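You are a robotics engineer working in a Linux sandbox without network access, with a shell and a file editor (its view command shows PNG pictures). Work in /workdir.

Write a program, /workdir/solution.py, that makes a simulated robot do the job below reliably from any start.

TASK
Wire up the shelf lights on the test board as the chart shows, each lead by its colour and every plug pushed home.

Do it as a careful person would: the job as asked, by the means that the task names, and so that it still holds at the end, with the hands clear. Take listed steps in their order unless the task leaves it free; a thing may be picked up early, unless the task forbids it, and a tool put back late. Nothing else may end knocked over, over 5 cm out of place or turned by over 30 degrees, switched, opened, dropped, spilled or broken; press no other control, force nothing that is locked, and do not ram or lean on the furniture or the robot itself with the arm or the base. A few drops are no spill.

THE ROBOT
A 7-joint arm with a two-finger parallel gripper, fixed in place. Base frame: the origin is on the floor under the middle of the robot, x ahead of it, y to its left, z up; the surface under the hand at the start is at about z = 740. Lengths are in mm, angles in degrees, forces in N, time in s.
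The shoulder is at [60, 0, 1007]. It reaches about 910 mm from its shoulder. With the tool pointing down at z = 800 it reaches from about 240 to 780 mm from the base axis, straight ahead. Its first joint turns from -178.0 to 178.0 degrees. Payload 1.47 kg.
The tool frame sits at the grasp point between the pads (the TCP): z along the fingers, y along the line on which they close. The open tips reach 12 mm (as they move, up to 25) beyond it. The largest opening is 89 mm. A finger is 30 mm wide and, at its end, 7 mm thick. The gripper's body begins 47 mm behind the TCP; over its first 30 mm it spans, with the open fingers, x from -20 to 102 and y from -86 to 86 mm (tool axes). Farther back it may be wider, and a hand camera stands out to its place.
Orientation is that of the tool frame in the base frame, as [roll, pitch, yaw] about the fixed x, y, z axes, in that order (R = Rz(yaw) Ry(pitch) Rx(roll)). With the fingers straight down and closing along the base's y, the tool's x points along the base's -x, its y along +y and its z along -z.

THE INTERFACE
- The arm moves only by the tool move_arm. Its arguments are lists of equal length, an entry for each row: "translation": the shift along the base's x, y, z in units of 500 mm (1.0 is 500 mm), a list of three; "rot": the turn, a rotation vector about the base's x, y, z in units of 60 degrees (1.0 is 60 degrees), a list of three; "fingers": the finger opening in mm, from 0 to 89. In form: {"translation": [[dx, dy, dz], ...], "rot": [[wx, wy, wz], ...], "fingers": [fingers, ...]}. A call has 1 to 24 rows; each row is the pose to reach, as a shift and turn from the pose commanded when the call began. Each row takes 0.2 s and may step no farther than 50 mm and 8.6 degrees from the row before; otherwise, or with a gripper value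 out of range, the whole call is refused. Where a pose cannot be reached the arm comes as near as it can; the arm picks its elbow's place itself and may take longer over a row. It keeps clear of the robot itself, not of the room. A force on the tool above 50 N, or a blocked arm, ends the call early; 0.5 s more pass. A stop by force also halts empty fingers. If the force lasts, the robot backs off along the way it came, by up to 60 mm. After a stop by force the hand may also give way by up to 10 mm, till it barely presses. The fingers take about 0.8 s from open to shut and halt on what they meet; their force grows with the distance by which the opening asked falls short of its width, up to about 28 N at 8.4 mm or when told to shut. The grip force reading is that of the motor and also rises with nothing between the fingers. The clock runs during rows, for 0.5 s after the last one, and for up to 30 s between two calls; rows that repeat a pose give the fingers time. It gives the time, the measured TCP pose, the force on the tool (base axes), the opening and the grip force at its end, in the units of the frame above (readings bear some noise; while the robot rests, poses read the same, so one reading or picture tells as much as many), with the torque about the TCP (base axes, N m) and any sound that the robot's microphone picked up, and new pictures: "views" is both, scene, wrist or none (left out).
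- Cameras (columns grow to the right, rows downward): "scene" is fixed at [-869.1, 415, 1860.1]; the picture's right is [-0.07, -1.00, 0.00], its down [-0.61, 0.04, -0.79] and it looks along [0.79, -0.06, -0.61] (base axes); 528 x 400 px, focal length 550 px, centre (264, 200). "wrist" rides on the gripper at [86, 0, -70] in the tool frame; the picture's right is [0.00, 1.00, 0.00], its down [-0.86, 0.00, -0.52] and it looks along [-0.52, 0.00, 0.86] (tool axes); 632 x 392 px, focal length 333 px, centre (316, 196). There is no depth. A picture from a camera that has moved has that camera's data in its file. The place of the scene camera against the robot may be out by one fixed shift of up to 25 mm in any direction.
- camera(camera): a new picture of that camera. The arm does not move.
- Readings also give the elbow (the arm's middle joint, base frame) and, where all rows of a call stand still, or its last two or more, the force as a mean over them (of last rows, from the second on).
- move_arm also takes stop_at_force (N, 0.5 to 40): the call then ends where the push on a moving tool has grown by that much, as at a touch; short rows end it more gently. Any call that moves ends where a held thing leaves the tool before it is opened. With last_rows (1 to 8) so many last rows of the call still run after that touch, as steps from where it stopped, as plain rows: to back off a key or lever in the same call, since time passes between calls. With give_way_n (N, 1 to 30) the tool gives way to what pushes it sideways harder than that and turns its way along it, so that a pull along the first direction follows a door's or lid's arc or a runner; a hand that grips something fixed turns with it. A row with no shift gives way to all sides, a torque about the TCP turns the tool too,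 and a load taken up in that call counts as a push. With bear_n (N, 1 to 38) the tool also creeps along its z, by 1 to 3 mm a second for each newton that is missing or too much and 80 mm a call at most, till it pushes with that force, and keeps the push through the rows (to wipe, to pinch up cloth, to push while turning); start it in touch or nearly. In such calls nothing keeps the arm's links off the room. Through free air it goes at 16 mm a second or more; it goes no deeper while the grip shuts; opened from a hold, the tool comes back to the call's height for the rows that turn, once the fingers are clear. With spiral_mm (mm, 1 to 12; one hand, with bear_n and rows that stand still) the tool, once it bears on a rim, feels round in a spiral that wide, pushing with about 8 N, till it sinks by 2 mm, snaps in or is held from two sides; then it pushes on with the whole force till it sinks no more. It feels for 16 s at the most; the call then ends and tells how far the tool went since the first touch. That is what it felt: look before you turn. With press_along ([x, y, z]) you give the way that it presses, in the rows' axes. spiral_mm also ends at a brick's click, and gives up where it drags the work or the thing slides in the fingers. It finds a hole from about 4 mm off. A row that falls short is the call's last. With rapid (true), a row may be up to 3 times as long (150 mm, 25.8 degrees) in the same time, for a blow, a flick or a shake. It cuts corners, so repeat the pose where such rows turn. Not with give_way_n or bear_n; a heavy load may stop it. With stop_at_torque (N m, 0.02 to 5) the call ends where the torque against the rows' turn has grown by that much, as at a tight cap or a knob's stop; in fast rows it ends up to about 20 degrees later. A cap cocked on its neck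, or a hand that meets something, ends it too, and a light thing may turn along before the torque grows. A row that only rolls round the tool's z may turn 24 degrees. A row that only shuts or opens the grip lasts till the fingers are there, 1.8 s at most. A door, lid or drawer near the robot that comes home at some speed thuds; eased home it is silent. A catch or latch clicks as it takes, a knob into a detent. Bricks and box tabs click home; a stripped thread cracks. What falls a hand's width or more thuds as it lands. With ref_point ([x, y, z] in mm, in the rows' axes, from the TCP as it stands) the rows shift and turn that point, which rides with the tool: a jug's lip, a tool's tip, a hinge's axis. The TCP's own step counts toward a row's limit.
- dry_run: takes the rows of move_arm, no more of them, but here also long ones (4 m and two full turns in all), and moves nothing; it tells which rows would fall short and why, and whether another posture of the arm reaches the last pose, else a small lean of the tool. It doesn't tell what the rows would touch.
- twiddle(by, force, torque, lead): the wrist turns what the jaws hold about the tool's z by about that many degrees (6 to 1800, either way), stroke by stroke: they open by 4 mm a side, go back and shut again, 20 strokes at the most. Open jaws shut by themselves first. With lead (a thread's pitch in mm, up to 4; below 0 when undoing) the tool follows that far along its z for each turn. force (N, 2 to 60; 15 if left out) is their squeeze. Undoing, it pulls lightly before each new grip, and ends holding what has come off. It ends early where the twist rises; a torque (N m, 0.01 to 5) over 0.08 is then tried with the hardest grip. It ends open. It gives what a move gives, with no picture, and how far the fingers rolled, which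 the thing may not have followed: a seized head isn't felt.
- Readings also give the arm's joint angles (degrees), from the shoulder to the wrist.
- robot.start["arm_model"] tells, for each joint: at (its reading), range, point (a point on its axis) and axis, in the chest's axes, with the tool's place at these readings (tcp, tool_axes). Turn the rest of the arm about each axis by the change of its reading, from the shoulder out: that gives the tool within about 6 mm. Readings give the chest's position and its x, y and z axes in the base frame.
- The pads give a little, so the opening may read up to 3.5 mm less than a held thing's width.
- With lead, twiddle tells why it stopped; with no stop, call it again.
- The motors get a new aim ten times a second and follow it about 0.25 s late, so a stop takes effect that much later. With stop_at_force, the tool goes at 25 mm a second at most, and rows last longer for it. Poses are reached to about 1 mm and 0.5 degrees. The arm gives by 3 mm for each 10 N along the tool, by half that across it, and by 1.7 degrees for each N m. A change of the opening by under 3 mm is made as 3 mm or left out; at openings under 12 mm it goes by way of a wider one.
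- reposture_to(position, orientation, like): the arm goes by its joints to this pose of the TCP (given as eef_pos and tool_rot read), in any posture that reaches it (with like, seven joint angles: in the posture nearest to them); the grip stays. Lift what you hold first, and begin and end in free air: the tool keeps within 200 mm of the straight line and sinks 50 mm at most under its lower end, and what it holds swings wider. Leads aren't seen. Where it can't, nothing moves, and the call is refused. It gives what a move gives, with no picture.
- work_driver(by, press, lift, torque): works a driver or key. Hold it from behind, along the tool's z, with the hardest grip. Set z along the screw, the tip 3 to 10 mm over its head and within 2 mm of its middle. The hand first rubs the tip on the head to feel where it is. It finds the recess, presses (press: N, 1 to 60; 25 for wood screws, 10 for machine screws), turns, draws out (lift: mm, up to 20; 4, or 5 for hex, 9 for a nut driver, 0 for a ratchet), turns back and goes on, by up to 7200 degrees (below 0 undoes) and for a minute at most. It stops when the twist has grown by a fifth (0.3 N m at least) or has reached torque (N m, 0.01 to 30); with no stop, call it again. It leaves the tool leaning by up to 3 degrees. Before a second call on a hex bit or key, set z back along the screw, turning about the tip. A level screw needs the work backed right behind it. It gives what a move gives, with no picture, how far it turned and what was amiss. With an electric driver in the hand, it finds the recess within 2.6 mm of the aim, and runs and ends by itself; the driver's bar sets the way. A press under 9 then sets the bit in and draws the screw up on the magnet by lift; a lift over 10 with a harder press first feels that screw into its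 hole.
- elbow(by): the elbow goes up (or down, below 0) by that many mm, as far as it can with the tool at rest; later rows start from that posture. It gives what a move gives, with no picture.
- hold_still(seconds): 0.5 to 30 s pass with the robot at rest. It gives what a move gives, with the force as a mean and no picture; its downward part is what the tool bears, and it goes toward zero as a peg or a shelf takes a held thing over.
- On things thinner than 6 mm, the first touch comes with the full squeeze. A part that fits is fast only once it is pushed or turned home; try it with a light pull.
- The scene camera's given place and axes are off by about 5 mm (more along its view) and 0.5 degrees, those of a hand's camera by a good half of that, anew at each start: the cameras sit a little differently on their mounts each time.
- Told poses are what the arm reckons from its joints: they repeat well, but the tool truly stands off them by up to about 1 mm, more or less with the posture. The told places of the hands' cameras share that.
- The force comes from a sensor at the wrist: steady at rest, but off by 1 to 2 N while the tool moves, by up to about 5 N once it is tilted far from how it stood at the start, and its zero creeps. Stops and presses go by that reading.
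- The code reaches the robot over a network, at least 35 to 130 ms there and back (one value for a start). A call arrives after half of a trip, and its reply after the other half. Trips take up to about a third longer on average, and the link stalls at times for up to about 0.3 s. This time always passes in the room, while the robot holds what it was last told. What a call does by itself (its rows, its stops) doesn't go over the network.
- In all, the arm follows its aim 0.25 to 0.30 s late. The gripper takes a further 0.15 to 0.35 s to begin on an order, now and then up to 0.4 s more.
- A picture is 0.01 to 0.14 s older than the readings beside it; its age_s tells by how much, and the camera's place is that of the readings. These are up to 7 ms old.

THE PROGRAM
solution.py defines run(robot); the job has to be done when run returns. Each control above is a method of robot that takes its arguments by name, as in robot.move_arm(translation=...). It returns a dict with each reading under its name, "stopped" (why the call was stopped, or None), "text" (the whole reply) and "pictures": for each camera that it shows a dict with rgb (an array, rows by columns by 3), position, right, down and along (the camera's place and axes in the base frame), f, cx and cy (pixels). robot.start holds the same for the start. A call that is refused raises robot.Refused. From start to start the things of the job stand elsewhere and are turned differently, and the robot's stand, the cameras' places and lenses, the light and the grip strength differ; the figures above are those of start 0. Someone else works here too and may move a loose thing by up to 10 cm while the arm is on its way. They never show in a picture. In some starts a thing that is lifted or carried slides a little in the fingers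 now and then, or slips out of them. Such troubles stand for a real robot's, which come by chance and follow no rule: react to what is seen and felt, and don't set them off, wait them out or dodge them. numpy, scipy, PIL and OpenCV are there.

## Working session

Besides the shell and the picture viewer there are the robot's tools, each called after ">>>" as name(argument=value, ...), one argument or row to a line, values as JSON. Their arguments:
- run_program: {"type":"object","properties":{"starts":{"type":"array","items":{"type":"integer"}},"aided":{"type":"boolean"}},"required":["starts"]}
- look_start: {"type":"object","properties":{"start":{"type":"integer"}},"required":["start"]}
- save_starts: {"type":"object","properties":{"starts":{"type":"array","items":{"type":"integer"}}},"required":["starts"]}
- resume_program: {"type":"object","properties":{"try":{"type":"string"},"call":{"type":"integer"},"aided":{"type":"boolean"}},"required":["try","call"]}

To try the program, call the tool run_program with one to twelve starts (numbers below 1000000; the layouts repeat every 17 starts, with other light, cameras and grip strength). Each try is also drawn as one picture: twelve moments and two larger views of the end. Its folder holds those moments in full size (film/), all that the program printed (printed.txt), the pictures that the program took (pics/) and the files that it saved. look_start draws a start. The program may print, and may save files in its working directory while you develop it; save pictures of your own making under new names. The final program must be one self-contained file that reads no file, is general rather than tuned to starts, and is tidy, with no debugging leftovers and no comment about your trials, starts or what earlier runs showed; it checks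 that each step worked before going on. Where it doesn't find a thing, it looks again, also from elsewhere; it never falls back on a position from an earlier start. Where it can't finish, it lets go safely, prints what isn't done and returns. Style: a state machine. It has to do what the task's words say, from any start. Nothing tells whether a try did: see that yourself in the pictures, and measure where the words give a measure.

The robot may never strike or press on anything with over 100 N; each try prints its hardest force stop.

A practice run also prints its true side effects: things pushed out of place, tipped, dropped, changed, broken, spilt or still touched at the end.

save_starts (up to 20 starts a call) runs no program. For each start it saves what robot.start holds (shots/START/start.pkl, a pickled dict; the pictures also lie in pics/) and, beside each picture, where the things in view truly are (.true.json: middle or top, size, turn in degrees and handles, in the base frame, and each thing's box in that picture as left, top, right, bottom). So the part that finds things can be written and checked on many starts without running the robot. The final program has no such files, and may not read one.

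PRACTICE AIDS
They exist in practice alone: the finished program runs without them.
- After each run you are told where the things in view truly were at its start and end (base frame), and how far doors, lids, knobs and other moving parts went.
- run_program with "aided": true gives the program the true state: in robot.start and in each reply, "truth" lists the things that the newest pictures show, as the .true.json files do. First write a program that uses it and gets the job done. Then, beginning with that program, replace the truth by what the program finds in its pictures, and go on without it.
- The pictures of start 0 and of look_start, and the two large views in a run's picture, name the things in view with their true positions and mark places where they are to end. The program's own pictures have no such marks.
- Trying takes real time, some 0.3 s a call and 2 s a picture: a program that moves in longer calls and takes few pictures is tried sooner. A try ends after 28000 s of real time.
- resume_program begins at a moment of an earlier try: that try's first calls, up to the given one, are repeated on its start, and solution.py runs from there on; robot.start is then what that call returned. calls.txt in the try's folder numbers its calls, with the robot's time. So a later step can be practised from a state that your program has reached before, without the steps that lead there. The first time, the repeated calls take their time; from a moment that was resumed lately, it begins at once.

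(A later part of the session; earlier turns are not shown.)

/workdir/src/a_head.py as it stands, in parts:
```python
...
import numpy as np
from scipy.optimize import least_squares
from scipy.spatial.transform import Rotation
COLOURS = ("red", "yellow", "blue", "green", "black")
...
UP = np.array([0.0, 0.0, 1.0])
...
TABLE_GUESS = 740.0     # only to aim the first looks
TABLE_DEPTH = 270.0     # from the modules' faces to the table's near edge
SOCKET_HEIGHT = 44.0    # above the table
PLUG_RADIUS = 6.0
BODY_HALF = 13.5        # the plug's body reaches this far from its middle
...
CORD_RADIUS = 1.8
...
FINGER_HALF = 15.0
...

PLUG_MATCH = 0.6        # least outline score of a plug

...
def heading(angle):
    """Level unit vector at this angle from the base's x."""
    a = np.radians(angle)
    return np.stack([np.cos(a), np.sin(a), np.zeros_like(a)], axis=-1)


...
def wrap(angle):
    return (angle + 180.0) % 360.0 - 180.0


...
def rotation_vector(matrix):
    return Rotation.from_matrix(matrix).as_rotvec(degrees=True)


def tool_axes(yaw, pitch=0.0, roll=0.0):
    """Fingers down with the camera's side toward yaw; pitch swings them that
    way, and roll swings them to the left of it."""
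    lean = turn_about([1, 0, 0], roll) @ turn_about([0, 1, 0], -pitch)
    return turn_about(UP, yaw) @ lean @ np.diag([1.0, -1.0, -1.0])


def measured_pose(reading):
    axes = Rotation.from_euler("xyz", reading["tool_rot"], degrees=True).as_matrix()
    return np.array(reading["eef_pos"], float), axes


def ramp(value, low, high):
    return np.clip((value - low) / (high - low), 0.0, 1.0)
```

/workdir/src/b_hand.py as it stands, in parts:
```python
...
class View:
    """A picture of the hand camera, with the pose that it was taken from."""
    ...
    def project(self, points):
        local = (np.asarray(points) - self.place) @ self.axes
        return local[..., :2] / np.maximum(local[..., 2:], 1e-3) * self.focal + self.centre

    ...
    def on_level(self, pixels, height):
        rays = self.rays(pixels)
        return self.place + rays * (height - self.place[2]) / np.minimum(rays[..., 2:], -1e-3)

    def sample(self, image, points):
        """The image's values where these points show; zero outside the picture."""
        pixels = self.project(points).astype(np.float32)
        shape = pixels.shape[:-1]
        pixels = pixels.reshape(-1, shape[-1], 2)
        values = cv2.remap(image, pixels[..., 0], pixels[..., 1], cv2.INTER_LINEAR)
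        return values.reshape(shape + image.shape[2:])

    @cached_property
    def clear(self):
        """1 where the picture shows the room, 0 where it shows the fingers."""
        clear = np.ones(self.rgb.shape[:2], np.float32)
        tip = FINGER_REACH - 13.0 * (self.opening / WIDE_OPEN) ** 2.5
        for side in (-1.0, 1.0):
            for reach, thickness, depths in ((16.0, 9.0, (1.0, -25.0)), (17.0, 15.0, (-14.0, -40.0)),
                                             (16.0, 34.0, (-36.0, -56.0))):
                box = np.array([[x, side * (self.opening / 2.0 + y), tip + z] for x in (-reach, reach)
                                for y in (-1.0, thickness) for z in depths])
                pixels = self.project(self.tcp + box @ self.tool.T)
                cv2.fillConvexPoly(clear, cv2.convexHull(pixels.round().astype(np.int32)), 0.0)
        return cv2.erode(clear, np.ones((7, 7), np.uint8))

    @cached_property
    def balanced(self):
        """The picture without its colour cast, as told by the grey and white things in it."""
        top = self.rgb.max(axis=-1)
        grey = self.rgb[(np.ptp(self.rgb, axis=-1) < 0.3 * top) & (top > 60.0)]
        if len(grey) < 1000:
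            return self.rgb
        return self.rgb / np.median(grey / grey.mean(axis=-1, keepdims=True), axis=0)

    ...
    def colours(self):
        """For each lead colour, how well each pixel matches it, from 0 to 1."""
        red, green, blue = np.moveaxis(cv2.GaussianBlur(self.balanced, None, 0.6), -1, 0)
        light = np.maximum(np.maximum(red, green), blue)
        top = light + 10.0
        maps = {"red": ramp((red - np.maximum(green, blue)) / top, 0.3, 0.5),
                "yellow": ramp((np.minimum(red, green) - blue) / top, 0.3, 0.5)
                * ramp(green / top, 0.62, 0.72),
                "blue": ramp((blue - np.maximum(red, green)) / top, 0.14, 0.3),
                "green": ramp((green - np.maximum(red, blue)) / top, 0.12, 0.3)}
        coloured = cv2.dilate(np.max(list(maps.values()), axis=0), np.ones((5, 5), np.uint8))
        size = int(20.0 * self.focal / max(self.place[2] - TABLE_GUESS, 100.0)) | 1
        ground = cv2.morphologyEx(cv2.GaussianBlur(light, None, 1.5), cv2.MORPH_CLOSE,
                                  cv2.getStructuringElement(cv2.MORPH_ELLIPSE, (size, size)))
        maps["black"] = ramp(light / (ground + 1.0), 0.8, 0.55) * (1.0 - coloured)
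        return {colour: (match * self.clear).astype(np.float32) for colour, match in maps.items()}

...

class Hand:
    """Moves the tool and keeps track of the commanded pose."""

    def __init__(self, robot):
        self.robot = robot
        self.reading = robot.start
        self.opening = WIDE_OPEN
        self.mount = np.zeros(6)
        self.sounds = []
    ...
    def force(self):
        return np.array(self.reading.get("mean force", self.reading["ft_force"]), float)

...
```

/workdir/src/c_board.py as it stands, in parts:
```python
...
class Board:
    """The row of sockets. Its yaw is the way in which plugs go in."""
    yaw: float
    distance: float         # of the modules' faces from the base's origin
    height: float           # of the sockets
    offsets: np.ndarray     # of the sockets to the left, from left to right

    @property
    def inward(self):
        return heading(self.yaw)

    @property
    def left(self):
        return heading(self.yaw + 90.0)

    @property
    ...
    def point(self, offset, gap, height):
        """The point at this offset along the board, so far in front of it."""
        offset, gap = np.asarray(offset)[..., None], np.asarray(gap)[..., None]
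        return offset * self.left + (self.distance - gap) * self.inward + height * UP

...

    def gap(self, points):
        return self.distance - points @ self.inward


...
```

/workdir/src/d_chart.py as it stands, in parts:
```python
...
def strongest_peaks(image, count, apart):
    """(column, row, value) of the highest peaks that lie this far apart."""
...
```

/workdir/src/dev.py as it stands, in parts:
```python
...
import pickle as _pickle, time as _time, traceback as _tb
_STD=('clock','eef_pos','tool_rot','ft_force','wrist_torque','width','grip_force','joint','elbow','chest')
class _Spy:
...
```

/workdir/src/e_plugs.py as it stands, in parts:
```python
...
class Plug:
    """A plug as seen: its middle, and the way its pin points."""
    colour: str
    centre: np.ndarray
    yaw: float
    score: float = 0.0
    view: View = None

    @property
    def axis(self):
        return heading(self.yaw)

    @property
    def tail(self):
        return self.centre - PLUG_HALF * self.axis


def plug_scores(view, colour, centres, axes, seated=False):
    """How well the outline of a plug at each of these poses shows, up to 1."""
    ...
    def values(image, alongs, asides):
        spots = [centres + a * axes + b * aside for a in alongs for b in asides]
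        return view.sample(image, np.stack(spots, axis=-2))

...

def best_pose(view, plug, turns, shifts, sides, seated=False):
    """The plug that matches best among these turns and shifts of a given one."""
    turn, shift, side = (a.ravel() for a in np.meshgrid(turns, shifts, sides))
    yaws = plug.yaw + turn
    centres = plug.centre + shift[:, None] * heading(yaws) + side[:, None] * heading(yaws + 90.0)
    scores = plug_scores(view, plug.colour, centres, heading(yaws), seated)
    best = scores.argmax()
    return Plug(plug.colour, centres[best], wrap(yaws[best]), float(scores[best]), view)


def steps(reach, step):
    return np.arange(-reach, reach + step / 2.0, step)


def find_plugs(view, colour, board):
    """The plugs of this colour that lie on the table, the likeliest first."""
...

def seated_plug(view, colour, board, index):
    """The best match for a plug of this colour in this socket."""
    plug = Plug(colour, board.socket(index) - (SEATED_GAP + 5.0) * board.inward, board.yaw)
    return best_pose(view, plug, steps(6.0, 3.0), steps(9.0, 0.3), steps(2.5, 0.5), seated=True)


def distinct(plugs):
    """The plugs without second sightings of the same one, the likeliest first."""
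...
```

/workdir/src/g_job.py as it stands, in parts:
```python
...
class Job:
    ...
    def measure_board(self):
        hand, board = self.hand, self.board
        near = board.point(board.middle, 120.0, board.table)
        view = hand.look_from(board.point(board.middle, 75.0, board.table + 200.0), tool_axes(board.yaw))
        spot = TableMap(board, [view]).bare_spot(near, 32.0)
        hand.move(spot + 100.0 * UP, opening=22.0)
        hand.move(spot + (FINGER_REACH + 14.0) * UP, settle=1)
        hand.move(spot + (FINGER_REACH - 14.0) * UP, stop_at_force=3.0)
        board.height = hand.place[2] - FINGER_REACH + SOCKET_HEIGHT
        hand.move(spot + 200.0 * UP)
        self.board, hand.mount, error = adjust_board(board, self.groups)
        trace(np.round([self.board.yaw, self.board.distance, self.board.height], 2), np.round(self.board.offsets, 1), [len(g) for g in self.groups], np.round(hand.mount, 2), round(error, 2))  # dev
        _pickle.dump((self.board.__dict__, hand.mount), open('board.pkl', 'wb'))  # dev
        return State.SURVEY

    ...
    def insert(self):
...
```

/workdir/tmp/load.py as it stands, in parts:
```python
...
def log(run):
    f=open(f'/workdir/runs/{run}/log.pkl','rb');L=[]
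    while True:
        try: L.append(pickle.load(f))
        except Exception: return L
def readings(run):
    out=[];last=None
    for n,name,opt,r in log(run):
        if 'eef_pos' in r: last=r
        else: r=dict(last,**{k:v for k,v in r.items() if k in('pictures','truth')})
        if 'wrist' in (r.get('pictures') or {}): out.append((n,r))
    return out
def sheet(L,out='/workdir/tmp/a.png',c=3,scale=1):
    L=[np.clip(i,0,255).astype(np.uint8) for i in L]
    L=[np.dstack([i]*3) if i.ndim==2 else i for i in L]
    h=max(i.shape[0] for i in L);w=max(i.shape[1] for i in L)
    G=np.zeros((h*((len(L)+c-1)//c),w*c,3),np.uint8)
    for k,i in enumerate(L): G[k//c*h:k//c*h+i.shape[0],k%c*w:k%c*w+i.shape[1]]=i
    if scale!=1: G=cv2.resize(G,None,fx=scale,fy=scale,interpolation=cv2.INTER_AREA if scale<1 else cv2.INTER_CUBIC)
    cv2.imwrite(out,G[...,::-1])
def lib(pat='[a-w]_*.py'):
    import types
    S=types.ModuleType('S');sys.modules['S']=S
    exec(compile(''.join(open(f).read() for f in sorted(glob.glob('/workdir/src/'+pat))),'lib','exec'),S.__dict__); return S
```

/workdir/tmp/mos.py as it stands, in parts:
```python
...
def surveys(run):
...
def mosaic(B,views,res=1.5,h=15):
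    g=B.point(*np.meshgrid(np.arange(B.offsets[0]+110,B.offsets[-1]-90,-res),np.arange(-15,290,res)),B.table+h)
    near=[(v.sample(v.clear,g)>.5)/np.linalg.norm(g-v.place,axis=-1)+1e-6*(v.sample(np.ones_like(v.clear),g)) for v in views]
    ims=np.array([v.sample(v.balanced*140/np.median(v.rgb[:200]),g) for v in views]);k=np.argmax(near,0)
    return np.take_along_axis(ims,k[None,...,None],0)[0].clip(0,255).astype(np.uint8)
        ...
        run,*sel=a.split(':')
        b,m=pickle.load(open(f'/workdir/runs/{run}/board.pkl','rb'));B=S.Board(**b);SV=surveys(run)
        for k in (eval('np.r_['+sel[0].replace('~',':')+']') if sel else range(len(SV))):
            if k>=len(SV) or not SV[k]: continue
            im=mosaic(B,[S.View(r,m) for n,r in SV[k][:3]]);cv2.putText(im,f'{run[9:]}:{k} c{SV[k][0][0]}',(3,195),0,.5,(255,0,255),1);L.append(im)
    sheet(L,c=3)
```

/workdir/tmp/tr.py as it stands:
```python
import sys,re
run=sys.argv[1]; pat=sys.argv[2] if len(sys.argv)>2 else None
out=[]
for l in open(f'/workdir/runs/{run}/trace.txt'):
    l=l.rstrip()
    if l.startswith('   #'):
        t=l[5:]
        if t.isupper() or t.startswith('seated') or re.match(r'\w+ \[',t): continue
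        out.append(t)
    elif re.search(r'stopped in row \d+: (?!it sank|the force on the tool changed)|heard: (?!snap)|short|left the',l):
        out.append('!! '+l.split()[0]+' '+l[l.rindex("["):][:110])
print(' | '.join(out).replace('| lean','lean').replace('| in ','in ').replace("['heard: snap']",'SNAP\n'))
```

View /workdir/tmp/a.png

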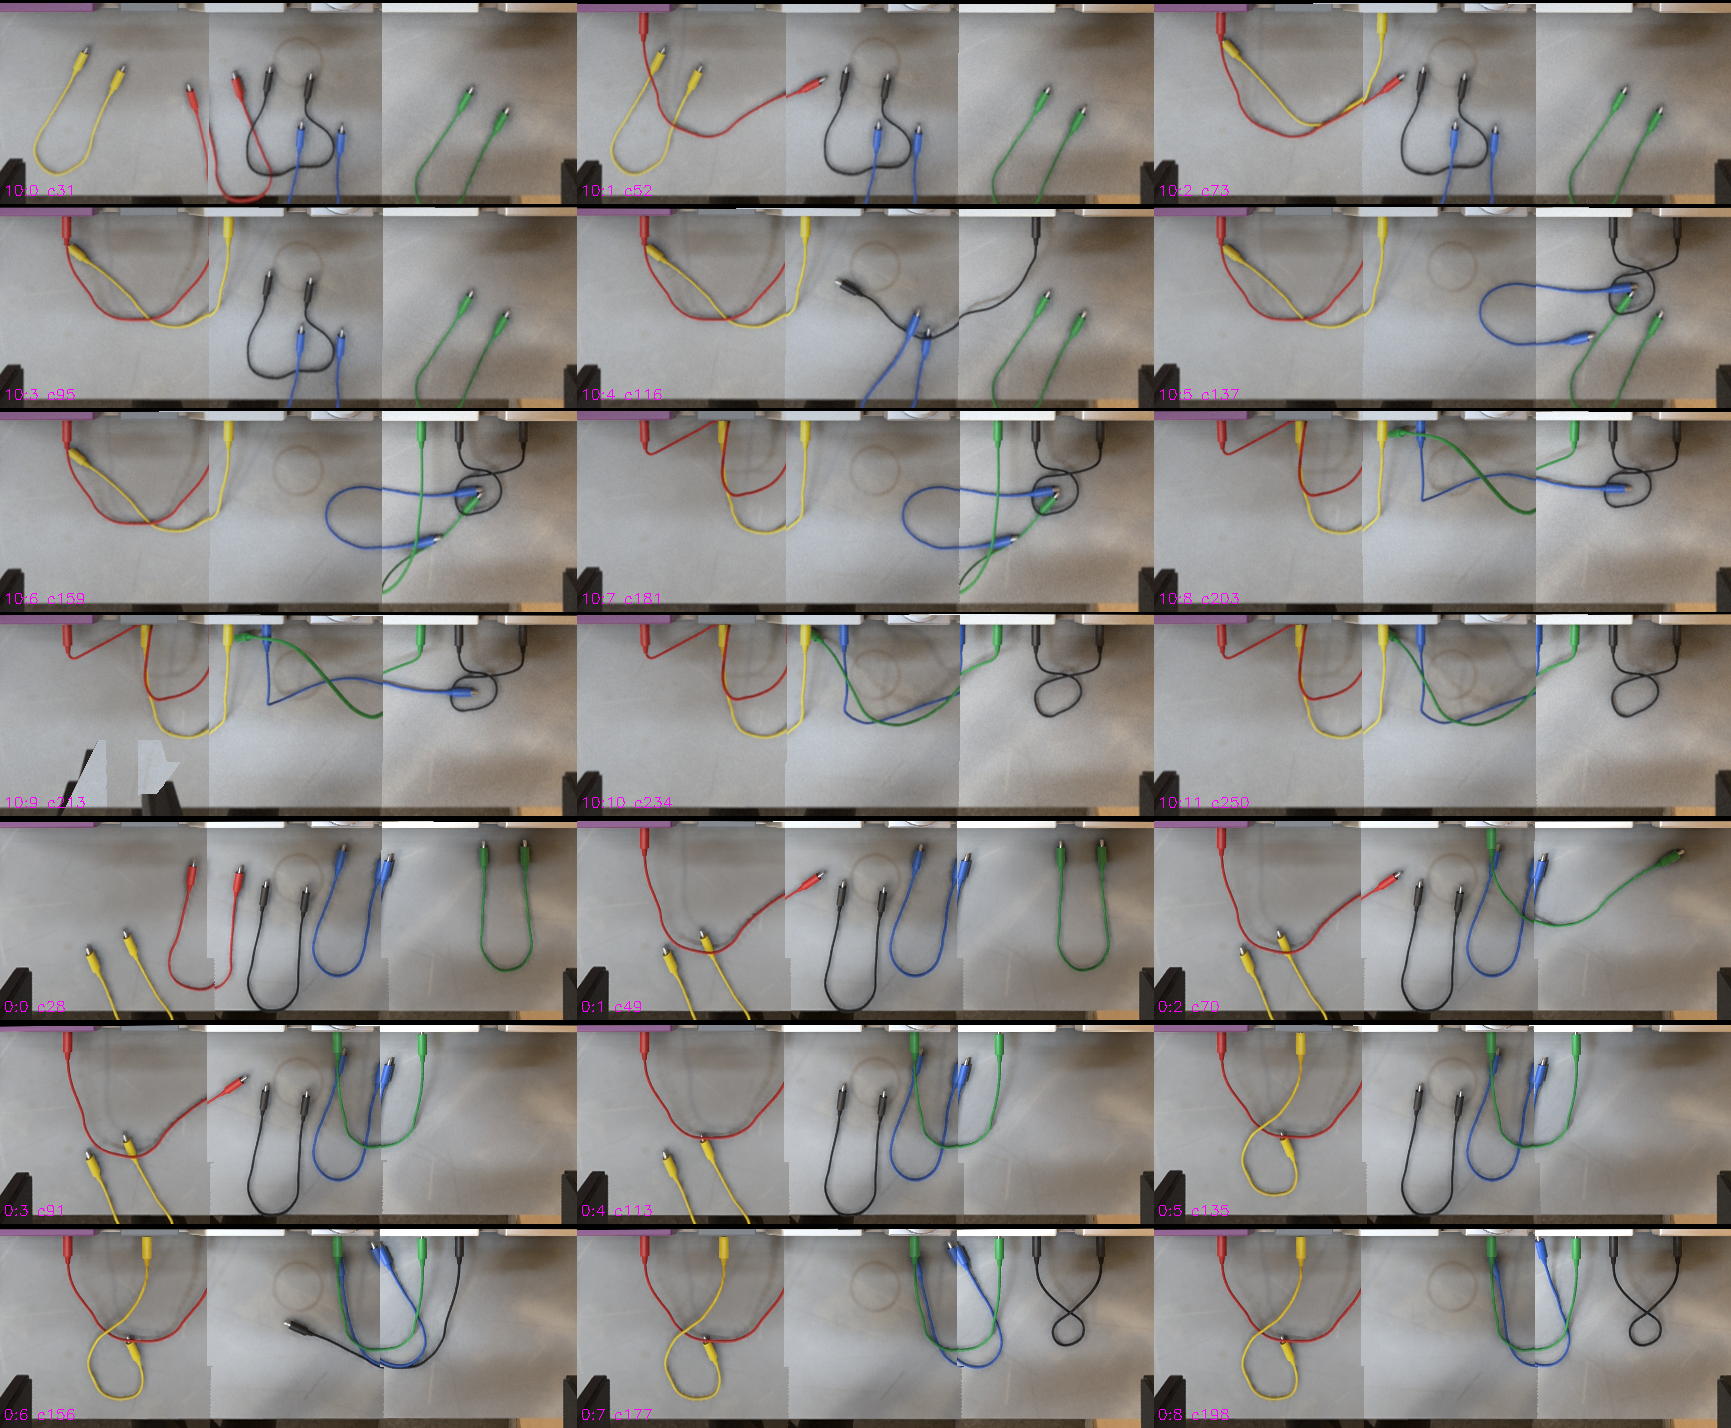

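```bash
cd /workdir
cat > tmp/calls.py <<'E'
import sys;sys.path.insert(0,'/workdir/tmp')
from load import *
S=lib();run=sys.argv[1];b,m=pickle.load(open(f'/workdir/runs/{run}/board.pkl','rb'));B=S.Board(**b)
want=set(eval('np.r_['+sys.argv[2].replace('~',':')+']'));M=np.array([B.left,-B.inward,S.UP]);t0=0
def loc(p): return (M@np.array(p)+[-B.middle,B.distance,-B.table]).round(1).tolist()
for n,name,opt,r in log(run):
    if 'eef_pos' not in r: continue
    if n in want:
        p,a=S.measured_pose(r);e=S.rotation_vector(S.tool_axes(B.yaw).T@a).round(1).tolist()
        ex=[l[:75] for l in r['text'].split('\n') if l.startswith(('heard','stopped','the tool','row','fell'))]
        tr=[(t['name'][:3],loc(t['centre'])) for t in r.get('truth',[]) if t['name'].endswith('plug') and np.linalg.norm(np.array(t['centre'])-p)<40] if r.get('pictures') else ''
        print(n,round(r['clock']-t0,1),loc(p),e,'F',(M@r.get('mean force',r['ft_force'])).round(0).tolist(),'w',r['width'],r['grip_force'],*[f'{k}={v}' for k,v in opt.items() if k in('bear_n','stop_at_force')],*ex,tr)
    t0=r['clock']
E
python tmp/calls.py 007_start0 76~87,129~131; echo; python tmp/calls.py 007_start10 109~112;echo; python tmp/calls.py 007_start8 193~196,233~242; grep -h "^   # seated" runs/007_start8/trace.txt | tail -9 | tr '\n' ' '
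```

```text
76 1.4 [-309.3, 61.2, 105.1] [0.2, 0.0, 60.6] F [-0.0, 1.0, -0.0] w 60.4 0.1 []
77 1.6 [-328.0, 52.5, 56.7] [0.2, 0.0, 60.6] F [-0.0, 0.0, -0.0] w 21.2 0.1 
78 1.0 [-328.2, 52.1, 43.8] [0.2, 0.0, 60.6] F [-0.0, 0.0, 0.0] w 21.2 0.1 
79 1.6 [-328.2, 52.0, 30.4] [0.5, 0.4, 60.5] F [0.0, 1.0, 0.0] w 21.2 0.1 stop_at_force=3.0 stopped in row 1: the force on the tool changed by as much as was asked; th 
80 0.8 [-329.4, 52.9, 31.5] [0.4, 0.4, 60.6] F [-0.0, 1.0, 0.0] w 21.2 0.1 
81 1.4 [-329.5, 53.1, 31.3] [0.4, 0.4, 60.6] F [-0.0, 1.0, 0.0] w 11.2 28.5 [('gre', [-334.6, 50.5, 5.7])]
82 1.2 [-329.4, 53.5, 86.8] [0.2, 0.0, 60.6] F [-0.0, 1.0, -0.0] w 11.2 27.6 
83 2.2 [-197.3, 59.9, 88.0] [-0.2, -0.0, 0.1] F [-0.0, 0.0, -0.0] w 11.2 27.8 
84 1.1 [-196.9, 54.0, 70.1] [-0.2, -0.0, 0.2] F [0.0, 1.0, -0.0] w 11.2 28.1 [('gre', [-196.8, 48.3, 44.7])]
85 1.2 [-196.8, 32.7, 69.6] [-0.2, -0.0, 0.2] F [0.0, 1.0, -0.0] w 11.2 28.3 
86 7.9 [-194.9, 13.3, 80.3] [0.2, -6.2, -0.3] F [0.0, 12.0, 2.0] w 0.0 20.6 bear_n=30.0 the tool went since the first touch: [7.5, 11.5, 11.1] stopped in row 3: it sank and bears again, or is held from two sides; the c 
129 1.2 [227.5, 32.0, 63.8] [-0.0, 0.1, 0.0] F [-0.0, 0.0, 0.0] w 12.4 28.2 
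130 8.8 [227.3, 15.4, 65.0] [-0.4, -8.1, -0.0] F [-1.0, 13.0, 2.0] w 12.0 27.6 bear_n=30.0 the tool went since the first touch: [7.6, 7.6, 1.5] stopped in row 3: it sank and bears again, or is held from two sides; the c 

109 1.0 [-247.1, 54.6, 63.9] [-0.1, 0.2, 0.2] F [-0.0, 0.0, 0.0] w 12.5 27.9 [('bla', [-247.1, 51.7, 43.6])]
110 1.2 [-247.3, 32.4, 63.9] [-0.1, 0.2, 0.2] F [0.0, 0.0, -0.0] w 12.5 27.7 
111 6.7 [-247.9, 15.0, 65.1] [0.8, -4.6, -0.3] F [2.0, 10.0, 2.0] w 12.5 27.2 bear_n=30.0 the tool went since the first touch: [6.6, 5.9, 1.5] heard: snap stopped in row 3: the force on the tool passed its limit at 57 N (the readi 

193 1.2 [252.4, 173.7, 29.3] [0.2, -0.1, -38.8] F [-0.0, -0.0, 0.0] w 12.5 28.2 [('yel', [257.3, 168.5, 5.8])]
194 1.3 [252.0, 173.6, 85.9] [0.2, 0.0, -38.8] F [-0.0, 0.0, -0.0] w 9.7 1.5 
195 0.5 [247.6, 169.5, 85.2] [0.2, 0.0, -37.9] F [-0.0, -0.0, 0.0] w 0.0 22.5 stopped in row 1: the held thing left the tool; the commanded pose is now t 
233 1.4 [-65.1, 73.6, 26.6] [0.3, -0.2, -60.0] F [-0.0, -1.0, 0.0] w 12.5 27.3 [('bla', [-61.7, 71.5, 5.8])]
234 1.2 [-64.8, 73.7, 81.2] [0.3, -0.3, -60.0] F [-1.0, -2.0, -3.0] w 12.5 28.0 
235 3.2 [-173.6, 49.8, 63.9] [2.1, 0.5, -26.2] F [12.0, -0.0, -1.0] w 12.5 28.6 stopped in row 9: the force on the tool passed its limit at 64 N (the readi 
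236 1.2 [-173.5, 45.0, 57.9] [4.0, 0.0, -22.7] F [12.0, 1.0, 2.0] w 12.5 28.1 stopped in row 4: the force on the tool passed its limit at 60 N (the readi [('bla', [-170.7, 41.6, 37.8])]
237 1.3 [-172.4, 40.2, 55.1] [5.6, -0.3, -20.4] F [12.0, 4.0, 5.0] w 12.5 28.0 stopped in row 4: the force on the tool passed its limit at 75 N (the readi 
238 13.6 [-167.8, 32.5, 65.4] [2.6, -11.2, -22.2] F [4.0, 10.0, 2.0] w 12.5 27.8 bear_n=30.0 the tool went since the first touch: [7.4, 4.8, 9.1] stopped in row 3: it sank and bears again, or is held from two sides; the c 
239 2.0 [-169.0, 33.5, 66.2] [2.6, -11.2, -22.0] F [-0.0, -0.0, -0.0] w 21.6 0.0 
240 0.8 [-166.7, 30.7, 87.3] [2.7, -11.3, -22.2] F [1.0, 0.0, -1.0] w 22.4 0.1 
241 2.5 [-148.0, 67.4, 150.4] [1.6, -2.6, -1.0] F [-1.0, 1.0, 2.0] w 22.4 0.0 stopped in row 4: the arm was blocked; the commanded pose is now the measur 
   # seated 0 0.96 14.1    # seated 1 0.96 13.5    # seated 2 0.96 14.4    # seated 3 0.96 14.1    # seated 4 0.96 14.4    # seated 5 0.96 14.7    # seated 6 0.96 14.0    # seated 7 0.4 8.9    # seated 8 1.0 14.2 
```

```bash
cd /workdir && python tmp/mos.py 007_start8:0~12
```

```text
(no output)
```

View /workdir/tmp/a.png

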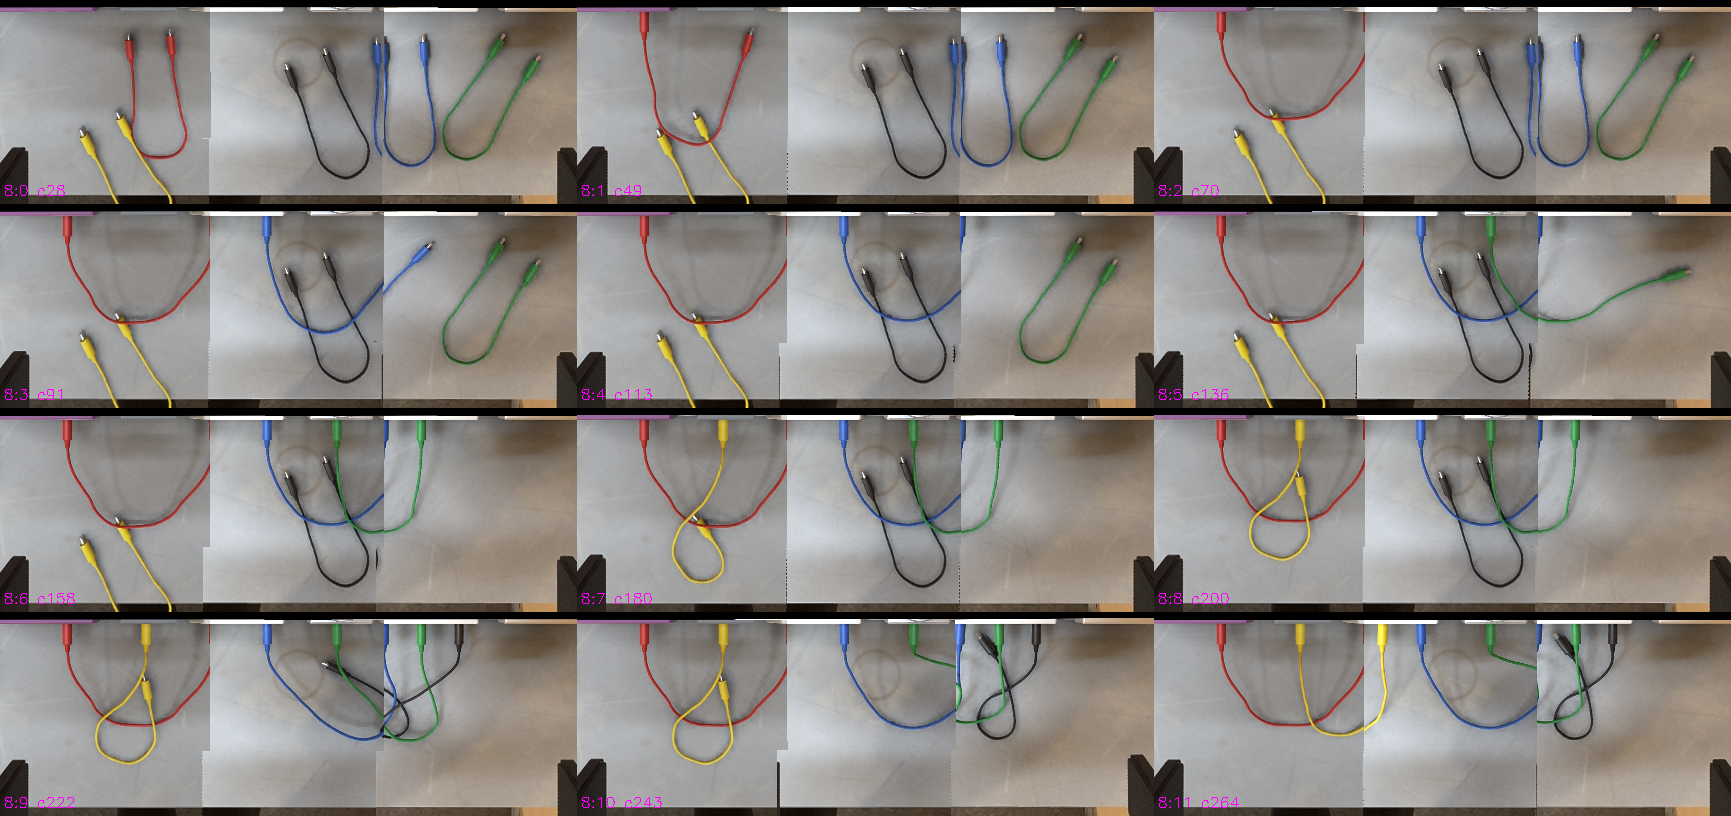

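```bash
cd /workdir && cat > tmp/slide.py <<'E'
import sys;sys.path.insert(0,'/workdir/tmp')
from load import *
S=lib()
for run in sys.argv[1:]:
    out=[]
    for n,r in readings(run):
        if not 10<r['width']<14: continue
        p,a=S.measured_pose(r)
        T=[t for t in r.get('truth',[]) if t['name'].endswith('plug')]
        if not T: continue
        t=min(T,key=lambda t:np.linalg.norm(np.array(t['centre'])-p-19*a[:,2]));d=a.T@(np.array(t['centre'])-p)
        out.append(f"{n}:{d[0]:.1f},{d[2]:.1f}")
    print(run,' '.join(out))
print(t)
E
python tmp/slide.py 007_start0 007_start8 007_start10
python - <<'E'
import pickle,numpy as np,json,glob
for s in range(17):
    T=json.load(open(glob.glob(f'/workdir/shots/{s}/**/*scene.true.json',recursive=True)[0]))
    T=T if isinstance(T,list) else T.get('things',T)
    P=[t for t in T if t['name'].endswith('plug')]
    far=max(np.hypot(t['centre'][0]-60,t['centre'][1]) for t in P)
    ch=[t for t in T if 'chart' in t['name']]
    print(s,len(P),int(far),np.round(ch[0]['centre'][:2]) if ch else '',end=' | ')
E
```

```text
007_start0 39:4.1,20.4 42:4.6,19.7 60:3.1,20.4 63:3.5,20.5 81:5.7,25.6 84:5.7,25.4 103:5.7,20.1 106:5.6,19.5 125:3.7,20.3 128:4.0,20.1 146:2.7,20.2 149:2.7,19.7 167:3.9,20.7 170:3.8,20.0 188:4.1,20.3 191:4.3,21.9
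007_start8 39:4.0,20.3 42:4.4,19.5 60:3.9,20.4 63:4.1,20.1 81:4.2,20.3 84:4.3,20.0 103:4.0,20.3 106:4.5,19.4 126:5.4,20.3 129:5.4,20.3 148:4.5,20.3 151:5.2,20.1 170:5.2,20.3 173:4.6,19.6 193:7.1,23.5 212:6.2,23.5 215:6.4,23.3 233:4.0,20.8 236:3.9,20.2 254:6.7,19.2 257:6.1,19.6
007_start10 42:4.1,20.2 45:3.9,20.3 63:5.2,20.7 66:5.3,20.3 84:5.1,20.4 87:5.2,20.7 106:1.6,20.2 109:2.8,20.3 127:4.5,20.3 130:4.6,20.3 149:5.1,20.5 152:4.7,20.3 171:5.9,20.5 174:6.1,20.1 192:6.4,23.5 195:5.6,23.5 224:7.6,22.6 227:7.8,23.3
{'name': 'blue plug', 'centre': [642.0, 232.0, 784.0], 'size': [12.0, 12.0, 48.0], 'yaw': -32.0, 'tilt': 88, 'foot_top_z': [777.0, 792.0]}
0 10 691 [661. 574.] | 1 10 686  | 2 10 679  | 3 10 619  | 4 10 715  | 5 10 541  | 6 10 585 [650. 635.] | 7 10 759 [ 815. -281.] | 8 10 688 [ 820. -224.] | 9 10 654  | 10 10 610  | 11 10 641  | 12 10 652  | 13 10 680  | 14 10 641  | 15 10 557  | 16 10 597  | 
```

```bash
cd /workdir && python - <<'E'
s=open('src/b_hand.py').read()
old=s[s.index('    @cached_property\n    def cords'):s.index('class Hand:')]
new='''    @cached_property
    def cords(self):
        """As colours, but black only where it is as thin as a cord, which shadows are not."""
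        light = cv2.GaussianBlur(self.balanced.max(axis=-1) * (1.0 - self.tint), None, 0.8)
        thin = ramp(light / (self._ground(light, 8.0) + 1.0), 0.75, 0.55)
        return dict(self.colours, black=(thin * self.colours["black"]).astype(np.float32))

    def _ground(self, light, width):
        """The brightness without the dark things that are narrower than this."""
        size = int(width * self.focal / max(self.place[2] - TABLE_GUESS, 100.0)) | 1
        return cv2.morphologyEx(light, cv2.MORPH_CLOSE,
                                cv2.getStructuringElement(cv2.MORPH_ELLIPSE, (size, size)))


'''
s=s.replace(old,new)
old=s[s.index('        size = int(20.0'):s.index('        maps["black"] =')]
s=s.replace(old,'        ground = self._ground(cv2.GaussianBlur(light, None, 1.5), 20.0)\n')
open('src/b_hand.py','w').write(s)

s=open('src/c_board.py').read()
s=s.replace('''    offsets: np.ndarray     # of the sockets to the left, from left to right
''','''    offsets: np.ndarray     # of the sockets to the left, from left to right
    depth: float = 250.0    # of the table in front of the faces
''').replace('''    def gap(self, points):''','''    def offset(self, points):
        return points @ self.left

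    def gap(self, points):''')
s+='''def table_depth(board, views):
    """How far the table's near edge lies in front of the modules."""
    gaps = np.arange(200.0, 400.0)
    grid = board.point(*np.meshgrid(np.arange(board.offsets[-1], board.offsets[0], 5.0), gaps), board.table)
    jumps = []
    for view in views:
        shade = np.log(view.sample(view.rgb, grid) + 8.0)
        shade[view.sample(view.clear, grid) < 0.99] = np.nan
        jumps.append(np.linalg.norm(shade[6:] - shade[:-6], axis=-1))
    edges = np.sum(np.nan_to_num(np.hstack(jumps)) > 0.3, axis=1)
    return float(gaps[3 + np.convolve(edges, np.ones(5), "same").argmax()])


'''
open('src/c_board.py','w').write(s)

s=open('src/e_plugs.py').read()
s=s.replace('''    view: View = None
''','''    cord: np.ndarray = None     # points along its cord, from the tail on
''').replace("float(scores[best]), view)","float(scores[best]))")
old=s[s.index('def best_pose'):s.index('def seated_plug')]
new='''def best_poses(view, plug, turns, shifts, sides, count=1, seated=False):
    """The plugs that match best among these turns and shifts of a given one."""
    turn, shift, side = (a.ravel() for a in np.meshgrid(turns, shifts, sides))
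    yaws = plug.yaw + turn
    centres = plug.centre + shift[:, None] * heading(yaws) + side[:, None] * heading(yaws + 90.0)
    scores = plug_scores(view, plug.colour, centres, heading(yaws), seated)
    return [Plug(plug.colour, centres[best], wrap(yaws[best]), float(scores[best]))
            for best in np.argsort(-scores)[:count]]


def find_plugs(view, colour, board):
    """The plugs of this colour that lie on the table, the likeliest first."""
    offsets = np.arange(board.offsets[-1] - 180.0, board.offsets[0] + 180.0, 1.5)
    grid = board.point(*np.meshgrid(offsets, np.arange(0.0, board.depth + 10.0, 1.5)),
                       board.table + PLUG_RADIUS)
    thick = cv2.GaussianBlur(view.sample(view.colours[colour], grid), None, 2.7)
    plugs = []
    for column, row, value in strongest_peaks(thick, 16 if colour == "black" else 6, 8):
        if value < 0.45:
            break
        seed = Plug(colour, grid[int(row), int(column)], 0.0)
        for rough in best_poses(view, seed, steps(176.0, 8.0), steps(9.0, 1.5), steps(7.5, 1.5), 4):
            if rough.score > 0.25:
                plugs += best_poses(view, rough, steps(6.0, 1.5), steps(1.6, 0.4), steps(1.2, 0.4))
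    return distinct([plug for plug in plugs if plug.score > PLUG_MATCH])


'''
s=s.replace(old,new).replace("return best_pose(view, plug, steps(6.0, 3.0), steps(9.0, 0.3), steps(2.5, 0.5), seated=True)","return best_poses(view, plug, steps(18.0, 3.0), steps(9.0, 0.5), steps(6.0, 0.75), seated=True)[0]")
open('src/e_plugs.py','w').write(s)
s=open('src/a_head.py').read()
s=s.replace('''def ramp(''','''def steps(reach, step):
    return np.arange(-reach, reach + step / 2.0, step)


def ramp(''').replace("TABLE_DEPTH = 270.0     # from the modules' faces to the table's near edge\n","").replace("PLUG_MATCH = 0.6 ","PLUG_MATCH = 0.45")
open('src/a_head.py','w').write(s)
E
cat > src/f_table.py <<'E'
# --------------------------------------------------------------------------
# What lies on the table
# --------------------------------------------------------------------------

class Scene:
    """The table in front of the board, put together from several views."""

    CELL = 1.25
    LINK = 5.0      # between the points of a followed cord

    def __init__(self, board, views):
        self.board = board
        self.views = views
        self.first = board.offsets[-1] - 150.0
        offsets = np.arange(self.first, board.offsets[0] + 150.0, self.CELL)
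        self.points = board.point(*np.meshgrid(offsets, np.arange(0.0, board.depth, self.CELL)),
                                  board.table + CORD_RADIUS)
        nearness = [(view.sample(view.clear, self.points) > 0.99)
                    / np.linalg.norm(self.points - view.place, axis=-1) for view in views]
        nearest = np.argmax(nearness, axis=0)
        self.seen = np.max(nearness, axis=0) > 0.0
        self.leads = {colour: np.choose(nearest, [view.sample(view.cords[colour], self.points)
                                                  for view in views]) for colour in COLOURS}
        self.plugs = []

    def at(self, image, points):
        cells = [(self.board.gap(points)) / self.CELL, (self.board.offset(points) - self.first) / self.CELL]
        return map_coordinates(image, cells, order=1)

    def others(self, colour):
        """Where the leads of all other colours lie."""
        return np.max([lead for other, lead in self.leads.items() if other != colour], axis=0)

    def room(self, taken, plugs):
        """For each cell, how far it is to the next taken cell or to one of these plugs."""
        taken = taken > 0.5
        for plug in plugs:
            taken |= np.linalg.norm(self.points - plug.centre, axis=-1) < BODY_HALF
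        return self.CELL * cv2.distanceTransform((~taken).astype(np.uint8), cv2.DIST_L2, 5)

    def bare_spot(self, near):
        """A spot close to this point with nothing round it."""
        room = self.room(np.maximum(self.others(None), ~self.seen), self.plugs)
        cost = np.linalg.norm(self.points - near, axis=-1) + 30.0 * np.maximum(40.0 - room, 0.0)
        cost[abs(self.board.gap(self.points) - self.board.depth / 2.0) > self.board.depth / 2.0 - 45.0] = np.inf
        return self.points[np.unravel_index(cost.argmin(), cost.shape)]

    def follow_cord(self, plug):
        """Points along the plug's half of the cord, as far as it can be followed."""
        own = cv2.GaussianBlur(self.leads[plug.colour], None, 0.8)
        likely = np.maximum(own, 0.4 * self.others(plug.colour))
        turns = np.array([-18.0, -9.0, -3.0, 0.0, 3.0, 9.0, 18.0])
        paths = (plug.tail + (CORD_RADIUS - PLUG_RADIUS) * UP)[None, None]
        yaws, scores = np.array([plug.yaw + 180.0]), np.zeros(1)
        for _ in range(38):
            yaws = yaws[:, None] + turns
            ends = paths[:, -1:] + self.LINK * heading(yaws)
            scores = scores[:, None] + self.at(likely, ends) - (turns / 40.0) ** 2
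            kept = np.unravel_index(np.argsort(-scores, axis=None)[:150], scores.shape)
            paths = np.concatenate([paths[kept[0]], ends[kept][:, None]], axis=1)
            yaws, scores = yaws[kept], scores[kept]
        return paths[0, :np.cumsum(self.at(own, paths[0]) - 0.25).argmax() + 1]

    def crossings(self, plug):
        """The other leads that lie over this plug's cord, each with the last link that it covers."""
        hidden = self.at(self.leads[plug.colour], fine := resample(plug.cord, 5)) < 0.3
        covered = {colour: np.flatnonzero(hidden & (self.at(lead, fine) > 0.7))
                   for colour, lead in self.leads.items() if colour != plug.colour}
        return {colour: links[-1] // 5 for colour, links in covered.items() if len(links)}

    def cord_within(self, image, centre, yaw, alongs, asides):
        """About how many mm of cord lie in this patch round a point."""
        along, aside = (a[..., None] for a in np.meshgrid(alongs, asides))
        patch = centre + along * heading(yaw) + aside * heading(yaw + 90.0)
        return float(self.at(image, patch).sum()) / (2.0 * CORD_RADIUS)

    def beside(self, centre, yaw):
        """How much cord lies where the fingers come down round this point."""
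        return self.cord_within(self.others(None), centre, yaw, steps(FINGER_HALF, 1.0),
                                np.r_[-18.0:-9.0, 10.0:19.0])

    def over(self, plug, first, last):
        """How much of other cords lies on this stretch of a plug."""
        return self.cord_within(self.others(plug.colour), plug.centre, plug.yaw,
                                np.arange(first, last), steps(3.0, 1.0))


def resample(path, parts):
    """The path with each link cut into so many parts."""
    shares = np.arange(0.0, len(path) - 0.99, 1.0 / parts)
    return np.column_stack([np.interp(shares, np.arange(len(path)), axis) for axis in path.T])


E
sed -i 's/^from scipy.optimize/from scipy.ndimage import map_coordinates\nfrom scipy.optimize/' src/a_head.py
cat > tmp/t7.py <<'E'
# detector + tracer evaluation on survey views; usage: t7.py run[:sel] ...
import sys,time;sys.path.insert(0,'/workdir/tmp')
from mos import *
import mos;S=mos.S
L=[];TS={};FS={};miss=[];err=[]
for a in sys.argv[1:]:
    run,*sel=a.split(':');b,m=pickle.load(open(f'/workdir/runs/{run}/board.pkl','rb'));B=S.Board(**b);SV=surveys(run)
    B.depth=S.table_depth(B,[S.View(r,m) for n,r in SV[0][:3]]);print(B.depth,end=' ')
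    for k in (eval('np.r_['+sel[0].replace('~',':')+']') if sel else range(len(SV))):
        V=[S.View(r,m) for n,r in SV[k][:3]];t0=time.time();sc=S.Scene(B,V)
        T=list({tuple(t['centre']):t for n,r in SV[k][:3] for t in r['truth'] if t['name'].endswith('plug')}.values())
        im=mosaic(B,V,h=2);px=lambda p:(int((B.offsets[0]+110-B.offset(p))/1.5),int((B.gap(p)+15)/1.5))
        for c in S.COLOURS:
            Tc=[t for t in T if t['name'].startswith(c)];lo=[t for t in Tc if t['centre'][2]<770];got=[]
            if not lo: continue
            P=[]
            for v in V:
                hid=[v.on_level(v.project(np.array(t['centre'])),B.table+6) for t in Tc if t not in lo]
                P+=[p for p in S.find_plugs(v,c,B) if all(np.linalg.norm(p.centre-h)>20 for h in hid)]
            for p in S.distinct(P):
                t=min(lo,key=lambda t:np.linalg.norm(p.centre[:2]-t['centre'][:2]));d=p.centre-t['centre']
                if np.linalg.norm(d[:2])<5 and abs(S.wrap(p.yaw-t['yaw']-90))<12:
                    TS.setdefault(c,[]).append(round(p.score,2));got.append(t);p.cord=sc.follow_cord(p)
                    for q in p.cord: cv2.circle(im,px(q),0,(255,255,255),-1)
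                    cv2.putText(im,''.join(x[2] for x in sc.crossings(p))+'%d/%d'%(sc.beside(p.centre-6*p.axis,p.yaw),sc.over(p,-20,26)),px(p.centre+25*p.axis),0,.35,(255,255,255),1)
                else: FS.setdefault(c,[]).append((round(p.score,2),run[9:],int(k)));cv2.circle(im,px(p.centre),8,(255,0,255),1)
            for t in lo:
                if all(np.linalg.norm(np.subtract(t['centre'],g['centre']))>4 for g in got): miss.append((run[9:],int(k),c));cv2.circle(im,px(np.array(t['centre'])),12,(0,255,255),1)
        cv2.putText(im,f'{run[9:]}:{k}',(3,195),0,.5,(255,0,255),1);L.append(im)
print('t',time.time()-t0)
for c in TS: print(c,len(TS[c]),sorted(TS[c])[:5],'false',len(FS.get(c,[])),sorted(FS.get(c,[]))[::-1][:4])
print('miss',miss[:14]);sheet(L[:18],c=3)
E
python tmp/t7.py 007_start10:0,2,4,5,6,8 007_start0:0,1,3,5,6,8 007_start8:0,1,4,7,9,10
```

```text
294.0 293.0 294.0 t 2.5147721767425537
red 10 [0.92, 0.93, 0.95, 0.96, 0.96] false 2 [(0.52, '10', 0), (0.47, '10', 0)]
yellow 24 [0.75, 0.75, 0.75, 0.75, 0.78] false 6 [(0.61, '0', 1), (0.52, '0', 1), (0.52, '0', 0), (0.5, '8', 4)]
blue 26 [0.83, 0.85, 0.87, 0.91, 0.92] false 1 [(0.5, '10', 8)]
green 19 [0.9, 0.94, 0.94, 0.95, 0.95] false 3 [(0.81, '10', 8), (0.58, '10', 6), (0.54, '10', 6)]
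black 24 [0.77, 0.95, 0.99, 0.99, 0.99] false 71 [(0.76, '0', 0), (0.74, '8', 1), (0.72, '0', 1), (0.71, '8', 0)]
miss [('10', 8, 'green')]
```

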